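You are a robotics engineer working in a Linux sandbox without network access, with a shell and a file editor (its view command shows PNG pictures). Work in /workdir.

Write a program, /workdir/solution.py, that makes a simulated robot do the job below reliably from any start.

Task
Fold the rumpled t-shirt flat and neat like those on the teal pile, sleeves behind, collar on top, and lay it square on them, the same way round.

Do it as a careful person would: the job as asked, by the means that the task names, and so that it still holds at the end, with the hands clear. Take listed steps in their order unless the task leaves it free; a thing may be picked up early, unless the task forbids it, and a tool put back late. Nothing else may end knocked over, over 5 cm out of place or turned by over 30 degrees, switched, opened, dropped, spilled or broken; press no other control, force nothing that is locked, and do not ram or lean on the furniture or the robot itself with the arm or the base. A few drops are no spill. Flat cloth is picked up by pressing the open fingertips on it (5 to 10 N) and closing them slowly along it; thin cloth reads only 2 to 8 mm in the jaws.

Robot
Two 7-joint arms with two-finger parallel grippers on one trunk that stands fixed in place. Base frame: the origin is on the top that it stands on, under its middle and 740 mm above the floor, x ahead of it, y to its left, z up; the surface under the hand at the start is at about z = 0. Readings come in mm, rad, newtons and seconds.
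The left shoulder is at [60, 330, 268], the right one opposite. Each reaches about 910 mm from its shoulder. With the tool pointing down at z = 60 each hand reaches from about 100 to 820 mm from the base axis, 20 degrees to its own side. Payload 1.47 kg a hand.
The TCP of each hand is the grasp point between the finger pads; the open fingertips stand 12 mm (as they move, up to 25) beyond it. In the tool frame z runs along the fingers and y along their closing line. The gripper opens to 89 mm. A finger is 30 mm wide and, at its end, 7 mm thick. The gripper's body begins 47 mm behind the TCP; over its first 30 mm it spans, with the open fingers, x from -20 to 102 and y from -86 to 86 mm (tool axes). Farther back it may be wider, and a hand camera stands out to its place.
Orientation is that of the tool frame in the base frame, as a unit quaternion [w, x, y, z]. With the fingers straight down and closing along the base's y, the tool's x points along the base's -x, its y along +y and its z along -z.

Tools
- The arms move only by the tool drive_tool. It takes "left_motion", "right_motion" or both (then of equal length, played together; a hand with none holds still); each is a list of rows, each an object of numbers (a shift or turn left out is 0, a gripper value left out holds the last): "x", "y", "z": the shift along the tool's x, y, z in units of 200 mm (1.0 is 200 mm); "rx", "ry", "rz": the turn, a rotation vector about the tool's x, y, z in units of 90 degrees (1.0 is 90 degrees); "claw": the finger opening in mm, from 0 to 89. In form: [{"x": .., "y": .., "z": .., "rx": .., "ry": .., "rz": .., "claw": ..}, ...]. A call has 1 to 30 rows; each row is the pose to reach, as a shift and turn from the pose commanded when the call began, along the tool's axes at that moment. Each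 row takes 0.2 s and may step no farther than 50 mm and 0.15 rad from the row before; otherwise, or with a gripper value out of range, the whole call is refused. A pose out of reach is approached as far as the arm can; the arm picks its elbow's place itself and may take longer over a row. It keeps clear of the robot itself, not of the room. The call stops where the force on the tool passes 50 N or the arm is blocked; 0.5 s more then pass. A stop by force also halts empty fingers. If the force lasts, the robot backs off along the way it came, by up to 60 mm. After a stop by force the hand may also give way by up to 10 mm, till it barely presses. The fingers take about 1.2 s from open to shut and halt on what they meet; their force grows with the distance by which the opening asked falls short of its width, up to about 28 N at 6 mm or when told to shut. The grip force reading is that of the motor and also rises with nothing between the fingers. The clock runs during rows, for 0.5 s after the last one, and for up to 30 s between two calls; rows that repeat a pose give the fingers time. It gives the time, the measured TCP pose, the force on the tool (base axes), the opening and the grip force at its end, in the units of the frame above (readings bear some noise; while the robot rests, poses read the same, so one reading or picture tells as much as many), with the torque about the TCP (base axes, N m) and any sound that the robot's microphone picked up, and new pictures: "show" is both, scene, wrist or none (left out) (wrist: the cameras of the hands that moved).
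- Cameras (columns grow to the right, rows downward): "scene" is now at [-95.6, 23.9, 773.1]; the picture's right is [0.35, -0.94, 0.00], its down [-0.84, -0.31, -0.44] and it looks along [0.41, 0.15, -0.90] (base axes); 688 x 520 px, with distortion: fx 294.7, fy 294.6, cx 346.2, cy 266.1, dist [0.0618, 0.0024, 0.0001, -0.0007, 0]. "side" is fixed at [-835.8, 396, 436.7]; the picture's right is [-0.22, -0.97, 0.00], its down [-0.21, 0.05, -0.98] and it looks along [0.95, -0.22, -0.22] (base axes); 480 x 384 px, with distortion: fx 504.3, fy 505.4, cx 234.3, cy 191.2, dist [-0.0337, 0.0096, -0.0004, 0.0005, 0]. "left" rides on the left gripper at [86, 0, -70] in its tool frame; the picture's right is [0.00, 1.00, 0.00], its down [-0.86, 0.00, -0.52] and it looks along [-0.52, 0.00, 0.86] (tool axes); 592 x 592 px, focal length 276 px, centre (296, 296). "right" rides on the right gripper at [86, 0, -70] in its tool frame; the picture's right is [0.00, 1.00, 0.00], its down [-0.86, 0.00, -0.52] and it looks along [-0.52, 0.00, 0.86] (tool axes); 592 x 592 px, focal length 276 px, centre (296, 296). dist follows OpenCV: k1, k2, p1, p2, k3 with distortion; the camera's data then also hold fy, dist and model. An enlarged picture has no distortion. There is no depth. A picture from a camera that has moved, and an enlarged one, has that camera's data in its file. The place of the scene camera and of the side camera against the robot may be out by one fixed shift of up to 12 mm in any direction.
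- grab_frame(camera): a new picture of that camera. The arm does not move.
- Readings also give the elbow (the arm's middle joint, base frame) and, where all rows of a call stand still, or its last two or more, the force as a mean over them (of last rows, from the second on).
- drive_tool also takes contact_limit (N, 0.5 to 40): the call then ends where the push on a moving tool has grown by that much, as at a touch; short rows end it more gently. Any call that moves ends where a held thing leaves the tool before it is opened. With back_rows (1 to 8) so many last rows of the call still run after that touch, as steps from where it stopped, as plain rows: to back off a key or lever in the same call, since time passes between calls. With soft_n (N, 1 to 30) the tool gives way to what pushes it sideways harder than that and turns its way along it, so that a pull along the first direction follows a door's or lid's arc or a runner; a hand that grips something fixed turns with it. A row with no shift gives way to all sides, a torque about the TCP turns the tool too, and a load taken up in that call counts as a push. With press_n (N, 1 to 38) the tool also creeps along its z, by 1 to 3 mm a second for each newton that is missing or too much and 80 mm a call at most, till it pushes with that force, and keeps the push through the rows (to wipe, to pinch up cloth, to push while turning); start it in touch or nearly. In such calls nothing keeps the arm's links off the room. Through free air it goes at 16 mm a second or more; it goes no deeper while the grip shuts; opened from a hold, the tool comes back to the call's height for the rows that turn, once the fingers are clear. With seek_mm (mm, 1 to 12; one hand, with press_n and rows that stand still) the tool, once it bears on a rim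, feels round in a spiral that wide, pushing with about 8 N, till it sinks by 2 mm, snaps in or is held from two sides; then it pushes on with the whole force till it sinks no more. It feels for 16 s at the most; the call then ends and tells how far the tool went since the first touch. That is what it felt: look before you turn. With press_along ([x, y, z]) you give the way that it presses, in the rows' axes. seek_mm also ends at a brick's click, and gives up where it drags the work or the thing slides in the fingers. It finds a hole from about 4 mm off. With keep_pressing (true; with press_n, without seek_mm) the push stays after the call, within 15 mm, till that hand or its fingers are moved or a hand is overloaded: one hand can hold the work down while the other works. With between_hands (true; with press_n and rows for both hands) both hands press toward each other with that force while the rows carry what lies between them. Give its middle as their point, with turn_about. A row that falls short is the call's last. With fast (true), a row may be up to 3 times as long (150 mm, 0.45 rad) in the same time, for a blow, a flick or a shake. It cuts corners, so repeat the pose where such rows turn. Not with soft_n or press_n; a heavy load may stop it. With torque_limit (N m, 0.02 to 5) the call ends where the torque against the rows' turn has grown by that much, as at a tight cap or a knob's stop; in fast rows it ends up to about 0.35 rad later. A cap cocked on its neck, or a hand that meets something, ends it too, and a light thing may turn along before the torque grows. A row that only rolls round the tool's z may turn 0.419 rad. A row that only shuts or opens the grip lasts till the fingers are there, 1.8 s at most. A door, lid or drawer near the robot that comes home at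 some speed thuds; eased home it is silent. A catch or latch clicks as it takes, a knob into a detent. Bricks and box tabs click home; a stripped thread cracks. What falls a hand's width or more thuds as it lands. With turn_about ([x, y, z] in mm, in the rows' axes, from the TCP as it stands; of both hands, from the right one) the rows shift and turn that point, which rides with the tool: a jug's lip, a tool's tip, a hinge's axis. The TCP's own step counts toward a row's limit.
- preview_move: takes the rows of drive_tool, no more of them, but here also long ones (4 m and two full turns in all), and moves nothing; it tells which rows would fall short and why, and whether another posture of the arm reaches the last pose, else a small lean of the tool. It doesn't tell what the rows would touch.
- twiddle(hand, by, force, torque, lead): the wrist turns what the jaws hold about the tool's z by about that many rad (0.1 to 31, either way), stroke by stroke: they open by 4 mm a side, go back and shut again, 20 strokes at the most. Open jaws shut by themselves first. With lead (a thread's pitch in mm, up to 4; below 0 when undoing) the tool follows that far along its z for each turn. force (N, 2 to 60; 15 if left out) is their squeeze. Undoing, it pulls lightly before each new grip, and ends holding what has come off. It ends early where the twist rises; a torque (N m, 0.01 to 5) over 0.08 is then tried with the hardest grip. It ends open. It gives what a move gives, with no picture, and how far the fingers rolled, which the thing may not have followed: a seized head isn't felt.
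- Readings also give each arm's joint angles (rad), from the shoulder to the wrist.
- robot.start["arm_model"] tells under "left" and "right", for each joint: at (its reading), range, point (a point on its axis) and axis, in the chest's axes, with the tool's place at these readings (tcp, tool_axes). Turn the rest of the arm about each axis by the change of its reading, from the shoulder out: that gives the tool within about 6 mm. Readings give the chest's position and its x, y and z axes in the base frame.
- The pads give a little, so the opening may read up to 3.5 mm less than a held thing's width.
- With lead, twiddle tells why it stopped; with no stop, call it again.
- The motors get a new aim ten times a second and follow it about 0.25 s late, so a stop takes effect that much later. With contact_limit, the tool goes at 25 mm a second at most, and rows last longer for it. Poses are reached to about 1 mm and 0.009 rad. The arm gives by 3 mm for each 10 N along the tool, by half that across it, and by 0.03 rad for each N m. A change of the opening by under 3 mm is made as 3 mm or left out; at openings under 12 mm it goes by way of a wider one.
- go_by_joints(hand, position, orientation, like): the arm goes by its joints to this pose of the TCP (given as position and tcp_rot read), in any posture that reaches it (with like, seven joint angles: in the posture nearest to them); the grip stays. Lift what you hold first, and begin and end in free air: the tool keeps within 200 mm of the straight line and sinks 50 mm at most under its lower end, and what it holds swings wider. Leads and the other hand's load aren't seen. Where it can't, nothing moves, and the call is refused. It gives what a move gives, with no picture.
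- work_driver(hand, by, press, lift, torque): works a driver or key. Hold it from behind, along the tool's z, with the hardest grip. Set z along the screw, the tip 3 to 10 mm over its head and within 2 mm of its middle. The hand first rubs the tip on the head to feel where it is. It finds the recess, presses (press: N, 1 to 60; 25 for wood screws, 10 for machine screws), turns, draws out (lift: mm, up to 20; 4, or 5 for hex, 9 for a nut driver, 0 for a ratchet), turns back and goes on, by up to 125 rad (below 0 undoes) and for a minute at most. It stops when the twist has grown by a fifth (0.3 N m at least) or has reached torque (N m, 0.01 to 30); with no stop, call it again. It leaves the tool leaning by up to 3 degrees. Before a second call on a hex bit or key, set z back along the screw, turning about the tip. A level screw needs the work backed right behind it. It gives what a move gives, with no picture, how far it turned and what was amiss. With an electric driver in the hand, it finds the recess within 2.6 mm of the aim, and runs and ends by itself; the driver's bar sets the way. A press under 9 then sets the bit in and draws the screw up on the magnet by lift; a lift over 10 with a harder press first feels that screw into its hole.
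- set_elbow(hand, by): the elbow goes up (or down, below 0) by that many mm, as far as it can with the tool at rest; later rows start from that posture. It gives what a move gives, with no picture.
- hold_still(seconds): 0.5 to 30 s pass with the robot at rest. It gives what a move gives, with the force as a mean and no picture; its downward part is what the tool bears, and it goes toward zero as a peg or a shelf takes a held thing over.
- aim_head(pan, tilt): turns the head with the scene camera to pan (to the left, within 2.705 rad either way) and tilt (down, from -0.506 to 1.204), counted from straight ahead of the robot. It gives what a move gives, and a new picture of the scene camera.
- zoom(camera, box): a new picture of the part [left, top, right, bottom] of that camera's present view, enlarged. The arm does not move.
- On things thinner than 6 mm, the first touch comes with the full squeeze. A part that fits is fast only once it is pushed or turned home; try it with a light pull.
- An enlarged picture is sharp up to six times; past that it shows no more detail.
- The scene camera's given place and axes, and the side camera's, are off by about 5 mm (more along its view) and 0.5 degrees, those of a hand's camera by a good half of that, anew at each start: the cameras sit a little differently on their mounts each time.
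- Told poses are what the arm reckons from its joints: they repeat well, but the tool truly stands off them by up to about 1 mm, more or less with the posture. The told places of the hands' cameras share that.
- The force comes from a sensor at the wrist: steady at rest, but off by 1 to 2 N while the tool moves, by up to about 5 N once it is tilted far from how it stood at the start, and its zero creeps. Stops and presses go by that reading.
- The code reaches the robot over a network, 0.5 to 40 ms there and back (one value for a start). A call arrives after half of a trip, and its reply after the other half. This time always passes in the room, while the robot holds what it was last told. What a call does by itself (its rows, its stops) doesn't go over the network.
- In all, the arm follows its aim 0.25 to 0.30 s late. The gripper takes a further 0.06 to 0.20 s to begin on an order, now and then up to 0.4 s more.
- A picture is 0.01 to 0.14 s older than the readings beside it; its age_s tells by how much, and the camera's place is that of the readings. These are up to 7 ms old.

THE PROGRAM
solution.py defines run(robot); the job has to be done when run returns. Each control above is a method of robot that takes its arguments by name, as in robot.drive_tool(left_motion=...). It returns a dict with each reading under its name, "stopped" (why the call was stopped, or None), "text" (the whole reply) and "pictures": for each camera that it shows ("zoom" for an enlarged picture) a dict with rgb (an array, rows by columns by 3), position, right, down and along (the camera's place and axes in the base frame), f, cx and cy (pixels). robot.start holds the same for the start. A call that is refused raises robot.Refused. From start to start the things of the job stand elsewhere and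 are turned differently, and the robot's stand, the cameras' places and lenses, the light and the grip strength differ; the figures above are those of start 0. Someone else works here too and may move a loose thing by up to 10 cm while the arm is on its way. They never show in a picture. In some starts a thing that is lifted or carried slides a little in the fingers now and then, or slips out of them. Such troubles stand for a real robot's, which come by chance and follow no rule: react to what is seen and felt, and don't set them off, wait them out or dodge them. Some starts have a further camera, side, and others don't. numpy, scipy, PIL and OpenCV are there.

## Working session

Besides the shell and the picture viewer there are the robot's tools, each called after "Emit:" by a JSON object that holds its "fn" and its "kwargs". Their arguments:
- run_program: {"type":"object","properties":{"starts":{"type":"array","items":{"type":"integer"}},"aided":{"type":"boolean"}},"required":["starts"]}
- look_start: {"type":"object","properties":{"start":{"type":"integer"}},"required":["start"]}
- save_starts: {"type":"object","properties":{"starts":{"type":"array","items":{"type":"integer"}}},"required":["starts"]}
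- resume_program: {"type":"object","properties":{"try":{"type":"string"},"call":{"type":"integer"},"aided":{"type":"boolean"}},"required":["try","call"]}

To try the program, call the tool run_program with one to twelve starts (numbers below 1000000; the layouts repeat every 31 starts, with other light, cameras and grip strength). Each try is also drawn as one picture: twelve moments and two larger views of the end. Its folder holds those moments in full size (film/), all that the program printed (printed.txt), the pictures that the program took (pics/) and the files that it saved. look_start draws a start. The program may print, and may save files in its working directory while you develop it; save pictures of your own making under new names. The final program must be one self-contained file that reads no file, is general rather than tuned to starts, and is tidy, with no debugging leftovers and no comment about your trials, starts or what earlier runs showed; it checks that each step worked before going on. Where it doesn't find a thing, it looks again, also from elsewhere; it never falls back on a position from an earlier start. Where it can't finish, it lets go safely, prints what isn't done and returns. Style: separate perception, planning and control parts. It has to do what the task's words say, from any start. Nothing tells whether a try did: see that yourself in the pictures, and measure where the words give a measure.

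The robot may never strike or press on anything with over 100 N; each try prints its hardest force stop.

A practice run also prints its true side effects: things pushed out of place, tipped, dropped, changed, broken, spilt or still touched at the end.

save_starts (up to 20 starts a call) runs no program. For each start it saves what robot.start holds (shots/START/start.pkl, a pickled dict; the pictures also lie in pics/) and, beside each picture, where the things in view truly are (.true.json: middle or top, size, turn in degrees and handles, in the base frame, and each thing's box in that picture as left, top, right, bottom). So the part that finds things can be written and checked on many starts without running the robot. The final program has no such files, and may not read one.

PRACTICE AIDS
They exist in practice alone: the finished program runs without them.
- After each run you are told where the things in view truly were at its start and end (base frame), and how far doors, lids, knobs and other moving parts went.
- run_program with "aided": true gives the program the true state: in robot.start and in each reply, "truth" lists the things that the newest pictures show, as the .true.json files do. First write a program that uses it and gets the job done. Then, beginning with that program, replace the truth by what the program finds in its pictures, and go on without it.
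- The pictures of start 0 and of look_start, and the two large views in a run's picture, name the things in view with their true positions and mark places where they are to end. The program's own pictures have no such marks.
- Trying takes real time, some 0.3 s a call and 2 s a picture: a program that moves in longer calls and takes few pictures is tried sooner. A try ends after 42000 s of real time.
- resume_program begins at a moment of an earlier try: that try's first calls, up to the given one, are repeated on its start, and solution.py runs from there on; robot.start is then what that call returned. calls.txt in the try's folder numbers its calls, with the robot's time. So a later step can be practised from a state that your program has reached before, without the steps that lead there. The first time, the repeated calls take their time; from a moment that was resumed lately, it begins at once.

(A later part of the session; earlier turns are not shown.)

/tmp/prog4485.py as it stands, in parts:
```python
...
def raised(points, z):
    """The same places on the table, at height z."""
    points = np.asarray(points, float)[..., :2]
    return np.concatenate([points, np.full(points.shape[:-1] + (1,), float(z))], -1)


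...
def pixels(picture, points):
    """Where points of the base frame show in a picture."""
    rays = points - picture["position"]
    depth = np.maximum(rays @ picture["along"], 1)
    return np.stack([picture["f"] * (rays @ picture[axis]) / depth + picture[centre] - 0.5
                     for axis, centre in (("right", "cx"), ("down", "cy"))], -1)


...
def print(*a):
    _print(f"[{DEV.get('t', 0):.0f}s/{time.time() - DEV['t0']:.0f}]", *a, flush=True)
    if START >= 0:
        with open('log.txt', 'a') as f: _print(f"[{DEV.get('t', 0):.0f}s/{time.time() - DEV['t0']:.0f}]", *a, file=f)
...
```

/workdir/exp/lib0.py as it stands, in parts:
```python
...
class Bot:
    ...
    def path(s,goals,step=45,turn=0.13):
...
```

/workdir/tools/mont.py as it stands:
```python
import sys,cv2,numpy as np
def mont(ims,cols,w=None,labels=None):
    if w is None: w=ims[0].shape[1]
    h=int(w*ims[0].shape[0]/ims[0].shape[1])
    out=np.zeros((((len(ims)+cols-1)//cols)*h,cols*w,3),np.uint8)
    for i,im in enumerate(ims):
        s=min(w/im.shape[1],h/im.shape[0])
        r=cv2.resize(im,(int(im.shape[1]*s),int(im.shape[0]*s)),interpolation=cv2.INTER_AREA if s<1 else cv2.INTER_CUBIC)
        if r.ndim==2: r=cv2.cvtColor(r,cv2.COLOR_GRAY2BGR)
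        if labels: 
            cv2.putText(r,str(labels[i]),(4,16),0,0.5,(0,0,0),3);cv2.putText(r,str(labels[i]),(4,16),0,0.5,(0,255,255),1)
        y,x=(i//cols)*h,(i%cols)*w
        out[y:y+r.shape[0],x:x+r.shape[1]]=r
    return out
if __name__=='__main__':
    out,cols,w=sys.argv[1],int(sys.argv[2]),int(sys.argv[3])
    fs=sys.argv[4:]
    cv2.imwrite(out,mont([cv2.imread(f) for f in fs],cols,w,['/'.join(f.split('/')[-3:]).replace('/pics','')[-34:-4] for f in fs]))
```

```bash
cd /workdir; R=runs/010_start1; python tools/mont.py view/a.png 5 400 $R/0{07,08,09,12,13,14,16,19,20,21}*.png $R/0{25,26,27,31,33,34,35,37,39,40}*.png
```

```text
(no output)
```

View /workdir/view/a.png

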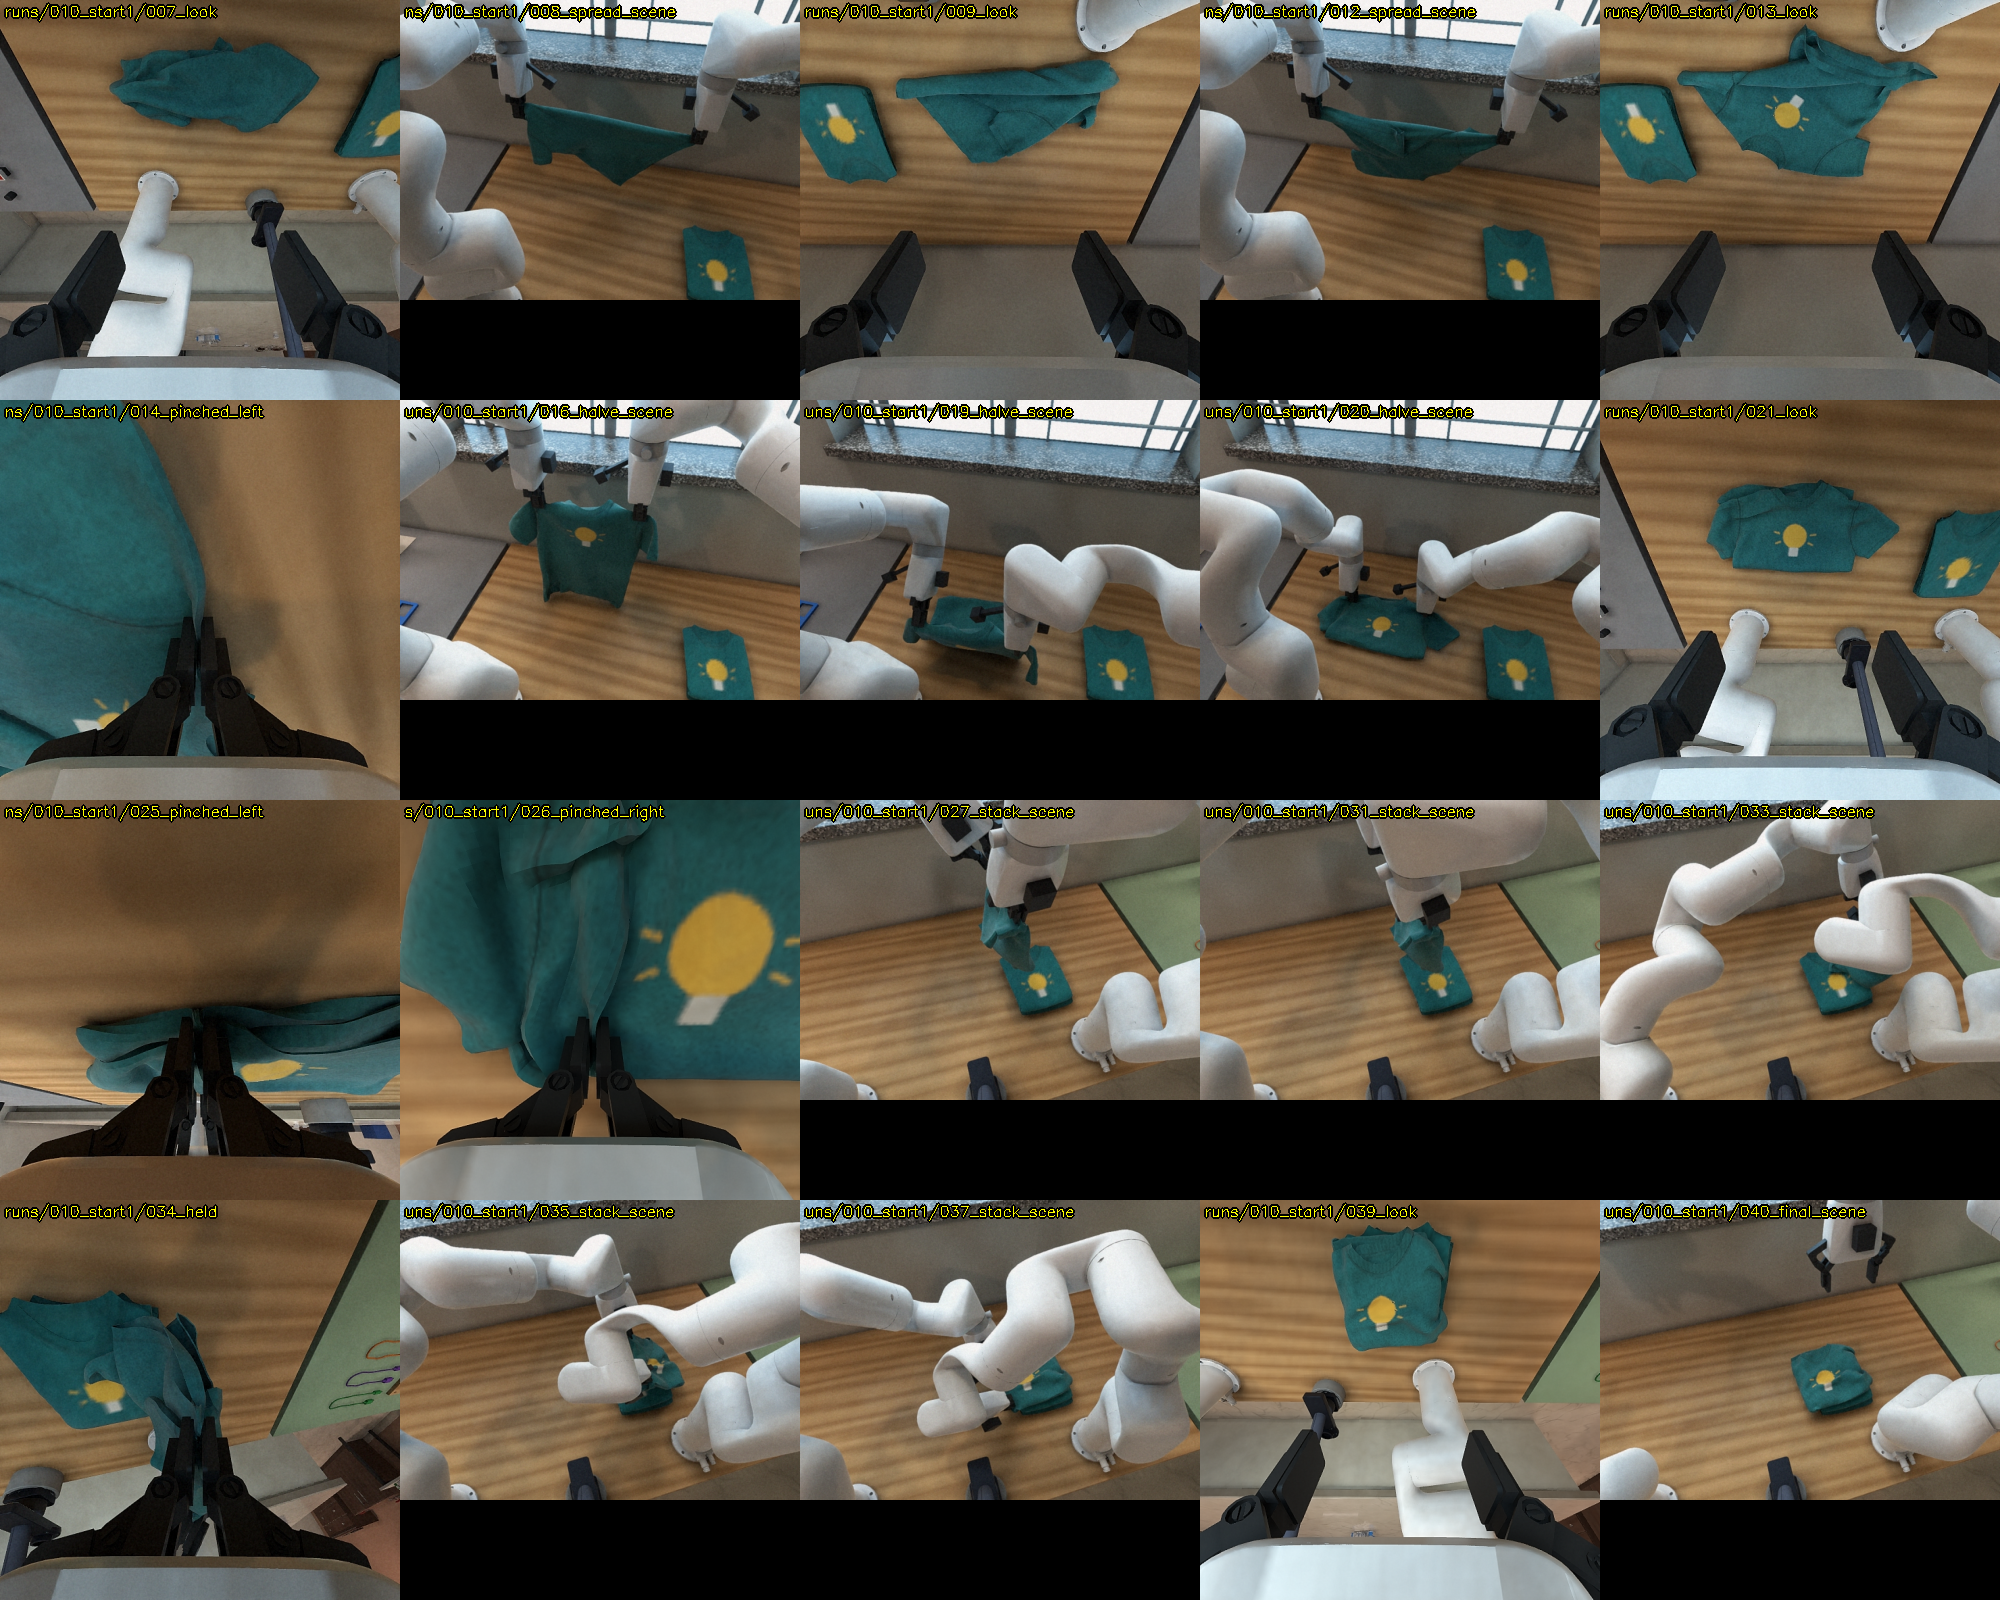

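```bash
cd /workdir; cat > dev/looks.py <<'E'
"""looks.py out cols run starts... : top-down maps of every look that preceded an errand"""
import sys,glob,pickle,os,re; os.environ['OMP_NUM_THREADS']='1'; sys.path[:0]=['/workdir/tools']
exec(''.join(open(f).read() for f in sorted(glob.glob('/workdir/src/[ab]*.py'))))
from mont import mont
def load(f):
    d=pickle.load(open(f[:-4]+'.pkl','rb')); d['pic']['rgb']=cv2.imread(f[:-4]+'.png')[...,::-1].copy(); d['shirt']=next((t for t in d['truth'] or [] if t['name']=='teal t-shirt'),None); return d
def topdown(d,c=None,half=(230,300),mm=2,z=4,marks=True):
    t=d['shirt']; c=np.array(t['centre'][:2]) if c is None else c
    g=c-np.moveaxis(np.indices((int(2*half[0]/mm),int(2*half[1]/mm))),0,-1)*mm+half
    im=cv2.remap(d['pic']['rgb'][...,::-1],pixels(d['pic'],raised(g,z)).astype(np.float32),None,cv2.INTER_LINEAR)
    if t and marks:
        for p,col in zip(t['own_corners']+[t['neck']],[(255,255,255)]*2+[(0,160,255)]*2+[(0,0,255)]):
            q=(c+half-p[:2])/mm; cv2.circle(im,(int(q[1]),int(q[0])),3,col,-1 if p[2]<6 else 1)
    return im
if __name__=='__main__':
    out,cols,run=sys.argv[1:4]; ims=[];lab=[]
    for s in sys.argv[4:]:
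        fs=sorted(glob.glob(f'/workdir/runs/{run}_start{s}/[0-9]*.png')); last='start'
        for f,g in zip(fs,fs[1:]+['']):
            if 'look' in f and 'look' not in g:
                d=load(f)
                if d['shirt']: ims.append(topdown(d)); lab.append(f"{s}/{os.path.basename(f)[:3]} {last}")
            elif 'scene' in f: last=os.path.basename(f)[4:].split('_')[0]
    cv2.imwrite(out,mont(ims,int(cols),ims[0].shape[1],lab))
E
python dev/looks.py view/a.png 7 010 2 3 25 28
```

```text
(no output)
```

View /workdir/view/a.png

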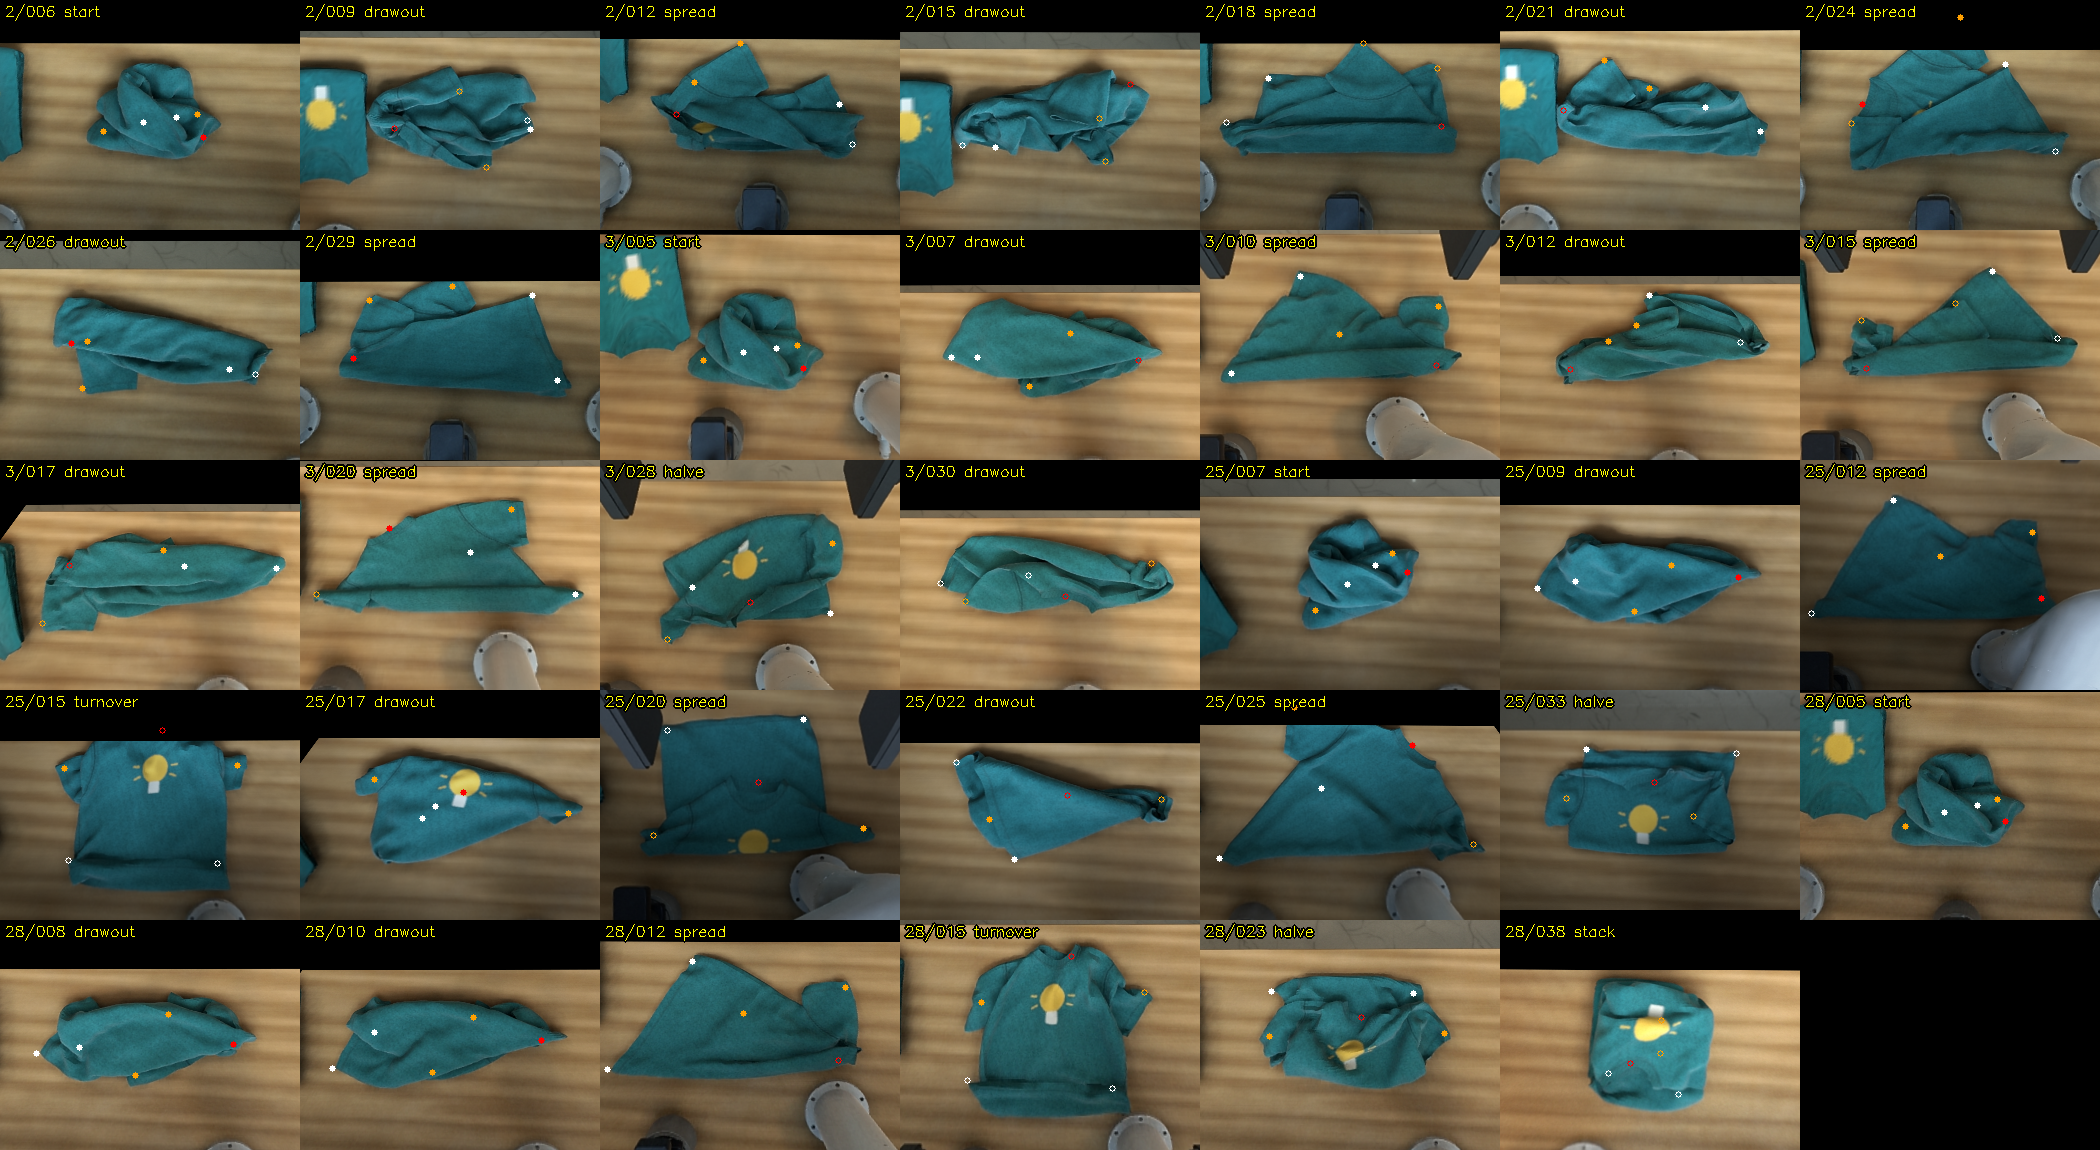

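```bash
cd /workdir; python dev/looks.py view/a.png 7 010 22 29 7 12 0
```

```text
(no output)
```

View /workdir/view/a.png

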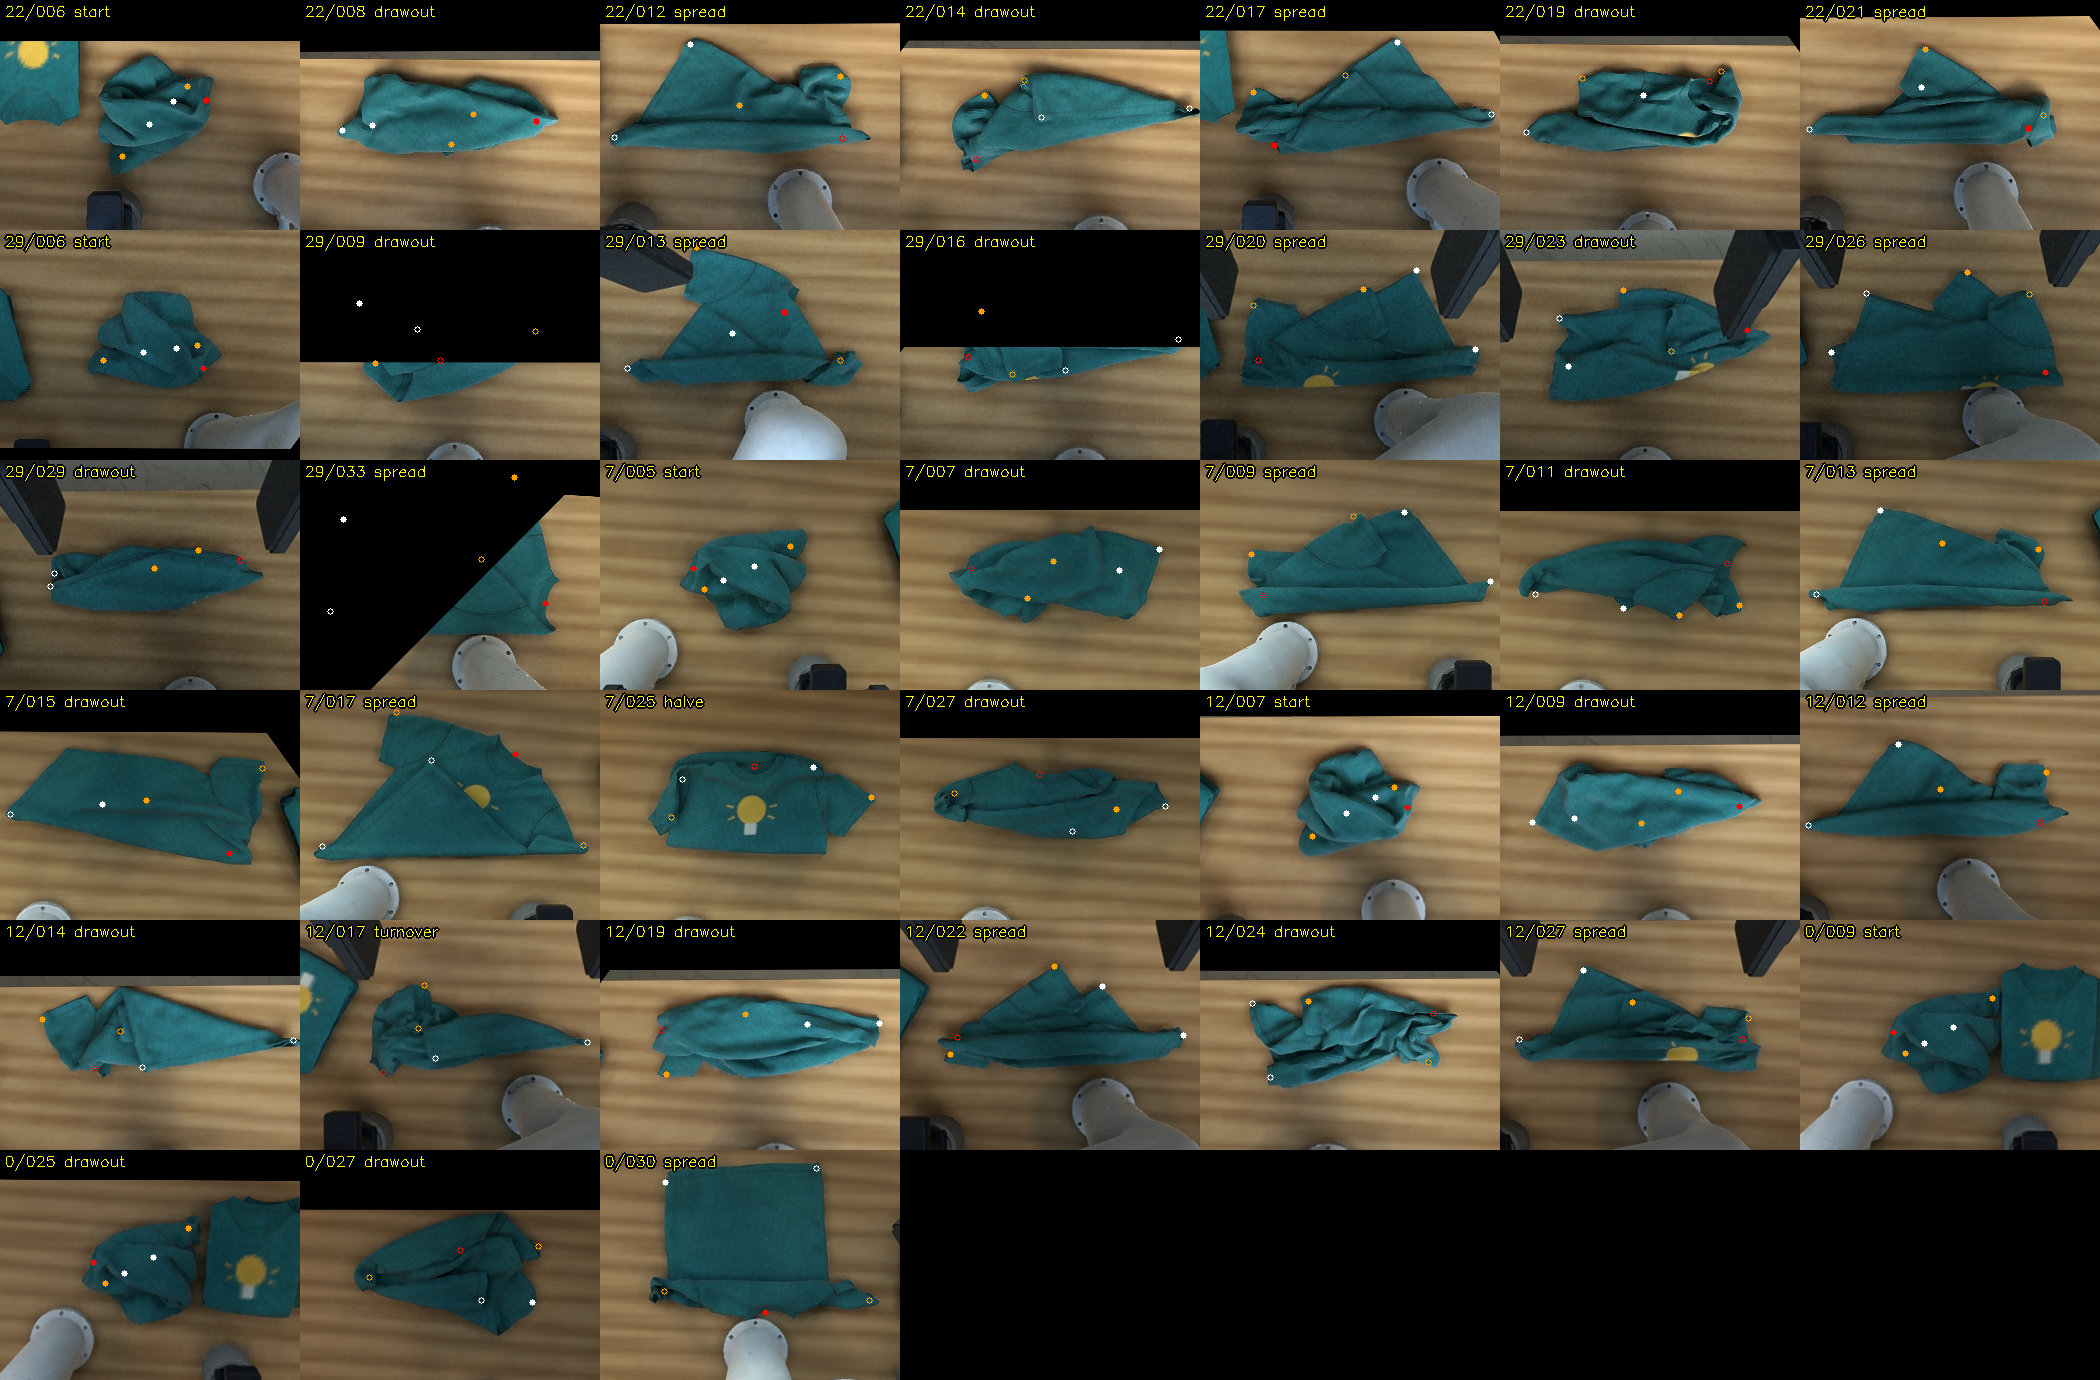

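```bash
cd /workdir; python - <<'E'
import sys,glob,cv2; sys.path.insert(0,'tools'); from mont import mont
ims=[];lab=[]
for s in (25,28,3,7):
    fs=sorted(glob.glob(f'runs/010_start{s}/*halve_scene.png')); p=sorted(glob.glob(f'runs/010_start{s}/*pinched*.png'))[:2]
    for f in [p[0],fs[0],fs[3],fs[4]]:
        im=cv2.imread(f); ims.append(im[:450] if 'pinched' in f else im); lab.append(f[9:])
cv2.imwrite('view/a.png',mont(ims,4,480,lab))
E
grep -A22 'ERRAND halve' runs/010_start28/log.txt | cut -c1-230
```

```text
[188s/3135] ERRAND halve ('left', 'right') pinch [ 404. -178.    0.] 87 231 landing [ 423. -186.  385.] [ 385. -186.   12.] 90 {'left': 0, 'right': 1}
[207s/3357]    pinched l: [410. -64.   3.] o=3.2 F=[-1.1, 0.0, 6.7] r: [ 399. -293.    2.] o=3.2 F=[-1.8, -1.2, 9.0]
[211s/3477]    held l: [421. -71. 381.] o=3.2 F=[-0.2, 0.0, -0.1] r: [ 423. -302.  382.] o=2.8 F=[-0.2, -0.1, -0.1]
[211s/3483]       truth {'own_corners': [[384.0, -15.0, 24.0], [391.0, -310.0, 37.0], [408.0, -331.0, 315.0], [453.0, 2.0, 326.0]], 'neck': [470.0, -189.0, 319.0], 'top_z': 401.0}
[212s/3506]    held l: [423. -71. 385.] o=3.2 F=[0.2, -0.1, -0.2] r: [ 423. -302.  386.] o=2.8 F=[0.0, -0.1, -0.2]
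[212s/3510]       truth {'own_corners': [[389.0, -14.0, 28.0], [393.0, -308.0, 39.0], [408.0, -331.0, 319.0], [455.0, 2.0, 330.0]], 'neck': [470.0, -189.0, 323.0], 'top_z': 404.0}
[213s/3535]    held l: [413. -71. 371.] o=3.2 F=[-0.1, 0.1, -0.2] r: [ 412. -301.  369.] o=2.8 F=[-0.2, 0.1, -0.2]
[213s/3541]       truth {'own_corners': [[399.0, -8.0, 13.0], [388.0, -303.0, 23.0], [401.0, -332.0, 303.0], [435.0, 8.0, 316.0]], 'neck': [460.0, -188.0, 307.0], 'top_z': 388.0}
[216s/3655]    held l: [187. -70. 191.] o=3.2 F=[0.2, 0.2, 0.0] r: [ 187. -303.  191.] o=2.8 F=[-0.1, 1.4, 0.5]
[216s/3661]       truth {'own_corners': [[403.0, -9.0, 2.0], [393.0, -294.0, 2.0], [170.0, -325.0, 122.0], [174.0, -4.0, 124.0]], 'neck': [235.0, -191.0, 133.0], 'top_z': 204.0}
[219s/3798]    held l: [385. -71.  11.] o=3.2 F=[0.0, 0.0, 0.6] r: [ 387. -302.   13.] o=2.8 F=[-0.2, 0.5, 1.0]
[219s/3805]       truth {'own_corners': [[411.0, -7.0, 2.0], [404.0, -296.0, 2.0], [333.0, -350.0, 12.0], [325.0, -5.0, 1.0]], 'neck': [362.0, -188.0, 6.0], 'top_z': 51.0}
[230s/3916]    HALVED z 1 site [ 313. -186.] 0 prints [array([-21.,  20.])] extent [ -93. -180.] [133. 200.]
[230s/3916]       local neck [50. -3.] corners [[101.0, 177.0], [97.0, -107.0], [18.0, -169.0], [12.0, 181.0]]
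[230s/3918]    stack planned True
[230s/3918] ERRAND stack ('left', 'right') pinch [318. -71.   0.] 180 142 landing [337. 120. 427.] [337. 120.  50.] -1 {'left': 1, 'right': 0}
[248s/4125]    pinched l: [254. -74.   6.] o=3.7 F=[-0.4, -1.0, 6.7] r: [385. -69.   8.] o=6.9 F=[-1.0, 1.1, 8.6]
[255s/4381]    ! left hand out of reach, approached as far as the arm can: row 1
[258s/4477]    ! left hand out of reach, approached as far as the arm can: row 1
[261s/4615]    ! right hand out of reach, approached as far as the arm can: row 1
[261s/4615]    held l: [408. 118. 427.] o=2.8 F=[-0.3, 0.0, -0.1] r: [266. 121. 427.] o=6.0 F=[0.4, -0.5, 0.1]
[262s/4672]       truth {'own_corners': [[211.0, 100.0, 401.0], [249.0, 132.0, 192.0], [362.0, 144.0, 92.0], [307.0, 99.0, 351.0]], 'neck': [272.0, 135.0, 308.0], 'top_z': 448.0}
[264s/4741]    ! right hand out of reach, approached as far as the arm can: row 1
```

View /workdir/view/a.png

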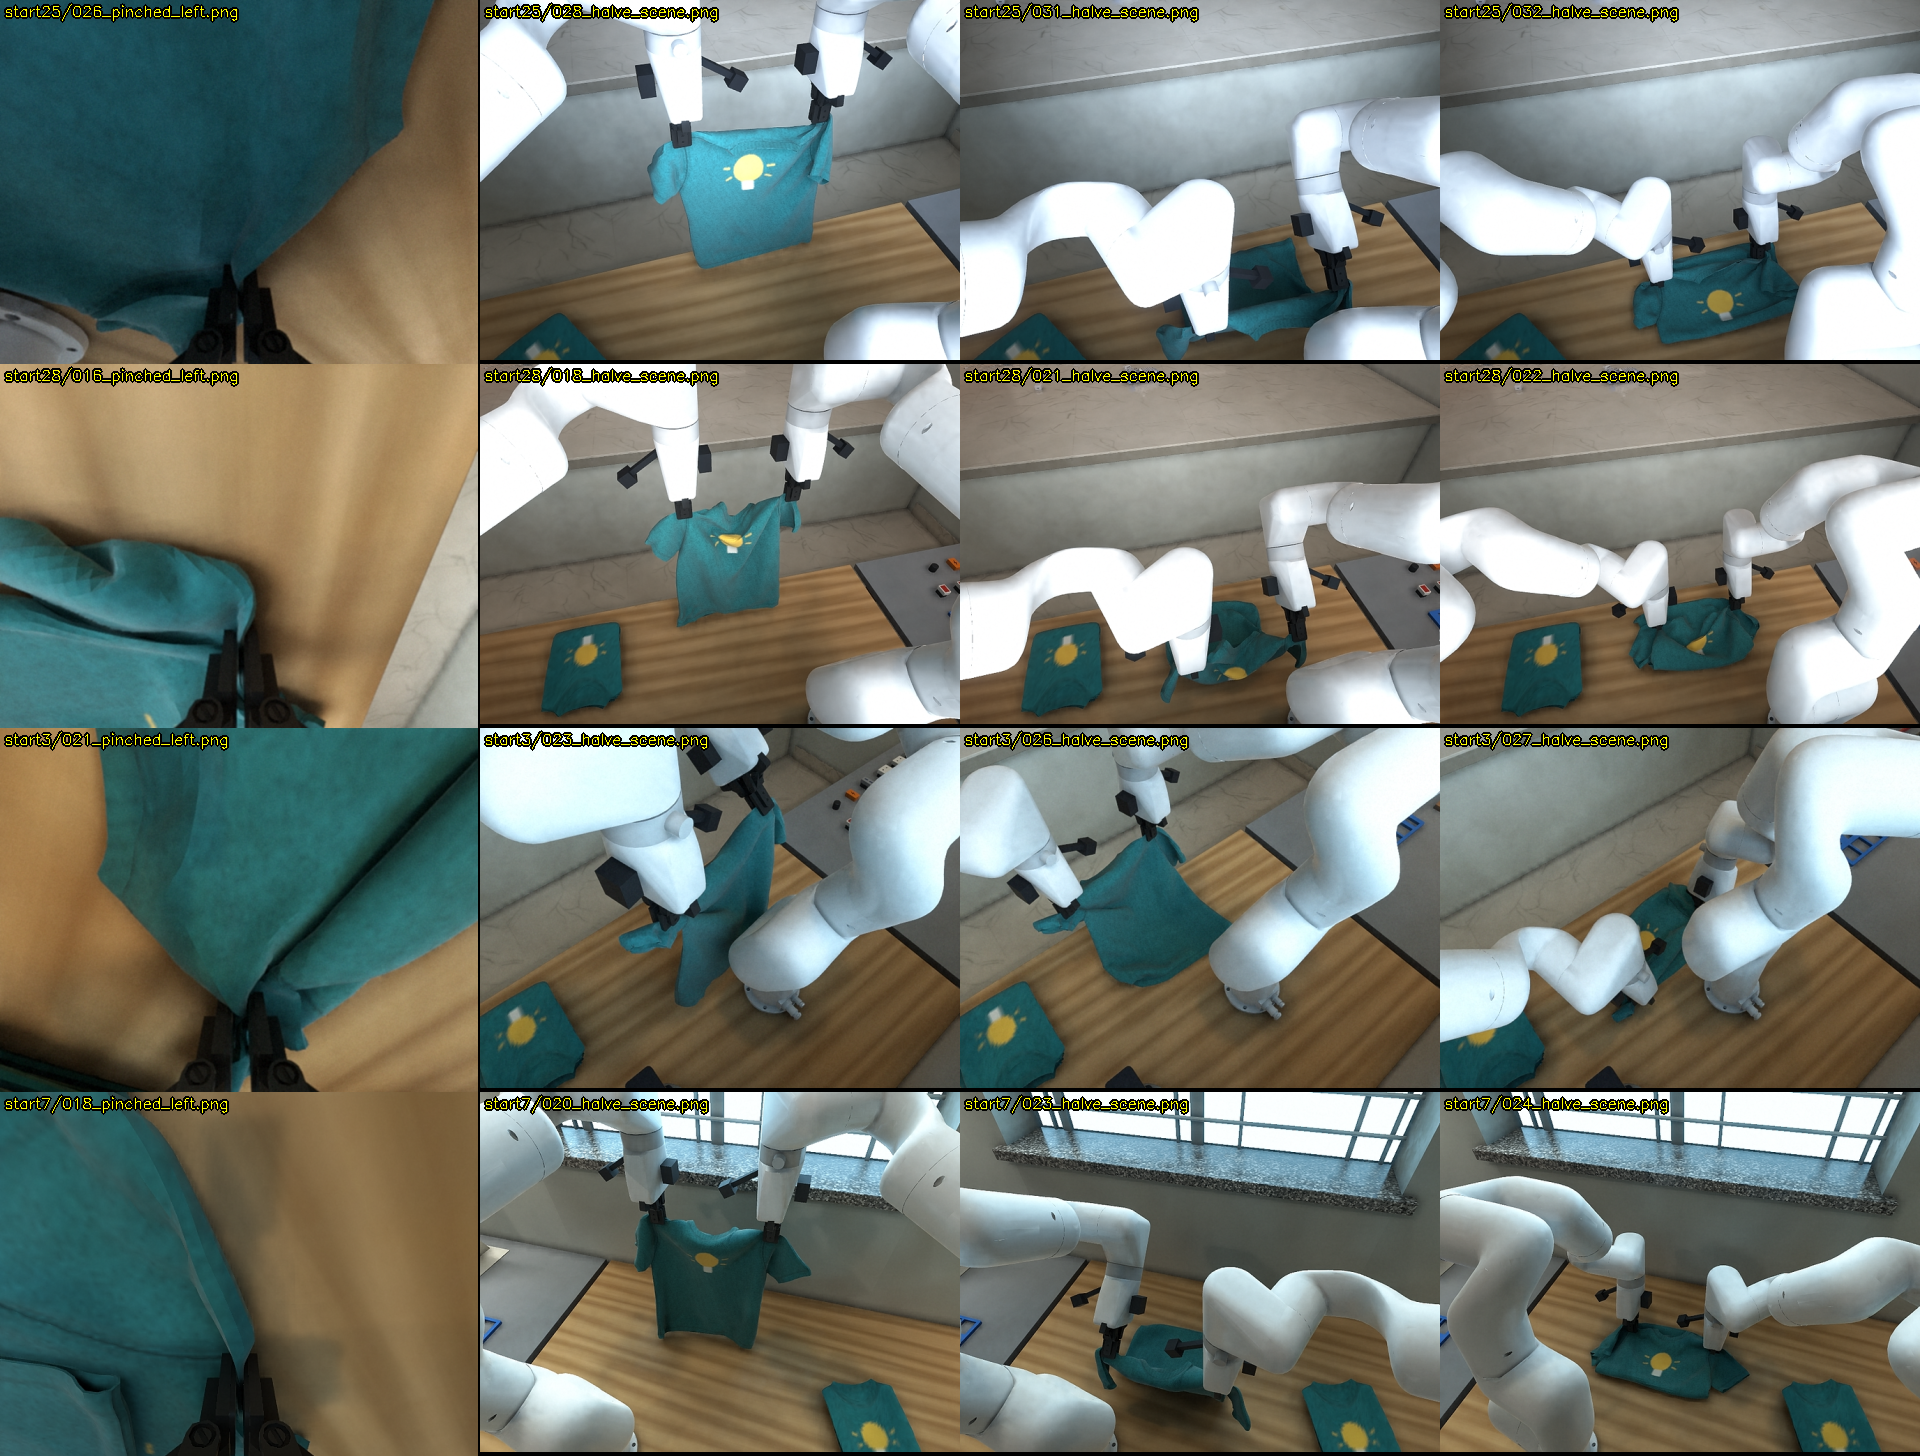

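```bash
cd /workdir; ls runs/010_start1/film runs/010_start1/pics | head -30; python - <<'E'
import sys; sys.path.insert(0,'dev'); from looks import *
ims=[]
for f in ['010_start1/024_look','010_start1/039_look','010_start7/025_look']:
    d=load(f'runs/{f}.png'); ims.append(topdown(d,half=(160,220),mm=0.8,z=55 if '039' in f else 8))
for f in ['010_start1/040_final_scene','010_start28/039_final_scene']:
    im=cv2.imread(f'runs/{f}.png'); print(im.shape); 
    ims.append(im)
cv2.imwrite('view/a.png',mont(ims,3,550))
E
grep -A3 'ERRAND stack' runs/010_start1/log.txt | cut -c1-200; grep -A1 HALVED runs/010_start{1,7,3}/log.txt | cut -c1-220
```

```text
runs/010_start1/film:
00_0s.png
01_34s.png
02_54s.png
03_89s.png
04_108s.png
05_143s.png
06_170s.png
07_214s.png
08_235s.png
09_281s.png
10_287s.png
11_301s.png

runs/010_start1/pics:
000_left.json
000_left.png
000_right.json
000_right.png
000_scene.json
000_scene.png
000_side.json
000_side.png
007_left.json
007_left.png
011_right.json
011_right.png
013_right.json
013_right.png
017_left.json
(516, 688, 3)
(516, 688, 3)
[239s/3824] ERRAND stack ('left', 'right') pinch [355. 267.   0.] -4 142 landing [ 283. -127.  427.] [ 283. -127.   50.] 2 {'left': 0, 'right': 0}
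[245s/3846] Trying again: go_by_joints was refused: it found no way there; nothing moved
[251s/3866] shirt at [353. 160.] area 764 seen 1.00 len 476 neck [442.  86.] -12 fit 5.1 up False prints [[-121.0, 67.0]] hem [[266.0, 46.0], [302.0, 350.0]] fit 4.3
[251s/3866]       truth {'own_corners': [[396.0, 343.0, 2.0], [432.0, 60.0, 2.0], [361.0, -67.0, 7.0], [347.0, 352.0, 3.0]], 'neck': [433.0, 174.0, 8.0], 'top_z': 35.0}
--
[256s/3881] ERRAND stack ('left', 'right') pinch [355. 266.   0.] -4 142 landing [ 282. -127.  427.] [ 282. -127.   50.] 2 {'left': 0, 'right': 0}
[272s/4152]    pinched l: [424. 260.   9.] o=5.3 F=[-1.0, -1.0, 7.2] r: [289. 273.   7.] o=4.8 F=[-0.1, -1.5, 7.3]
[278s/4371]    held l: [ 353. -123.  422.] o=4.8 F=[-0.1, 0.9, -0.7] r: [ 212. -128.  425.] o=4.4 F=[0.3, 0.3, -1.0]
[279s/4417]       truth {'own_corners': [[369.0, -120.0, 334.0], [373.0, -87.0, 228.0], [308.0, -173.0, 113.0], [281.0, -84.0, 303.0]], 'neck': [370.0, -140.0, 359.0], 'top_z': 443.0}
runs/010_start1/log.txt:[232s/3803]    HALVED z 1 site [332. 167.] 0 prints [array([ 6., 11.])] extent [ -86. -245.] [126. 231.]
runs/010_start1/log.txt-[232s/3803]       local neck [101.   7.] corners [[64.0, 176.0], [100.0, -107.0], [29.0, -234.0], [15.0, 185.0]]
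--
runs/010_start7/log.txt:[319s/5692]    HALVED z 1 site [332. 186.] 0 prints [array([ 9., 15.])] extent [ -80. -230.] [126. 222.]
runs/010_start7/log.txt-[319s/5692]       local neck [95.  9.] corners [[69.0, 154.0], [94.0, -109.0], [33.0, -224.0], [-6.0, 175.0]]
--
runs/010_start3/log.txt:[340s/6412]    HALVED z 0 site [ 275. -245.] 195 prints [array([-8., -0.])] extent [ -86. -199.] [134. 200.]
runs/010_start3/log.txt-[340s/6412]       local neck [72. -8.] corners [[134.0, 141.0], [14.0, -113.0], [101.0, -189.0], [-0.0, 180.0]]
```

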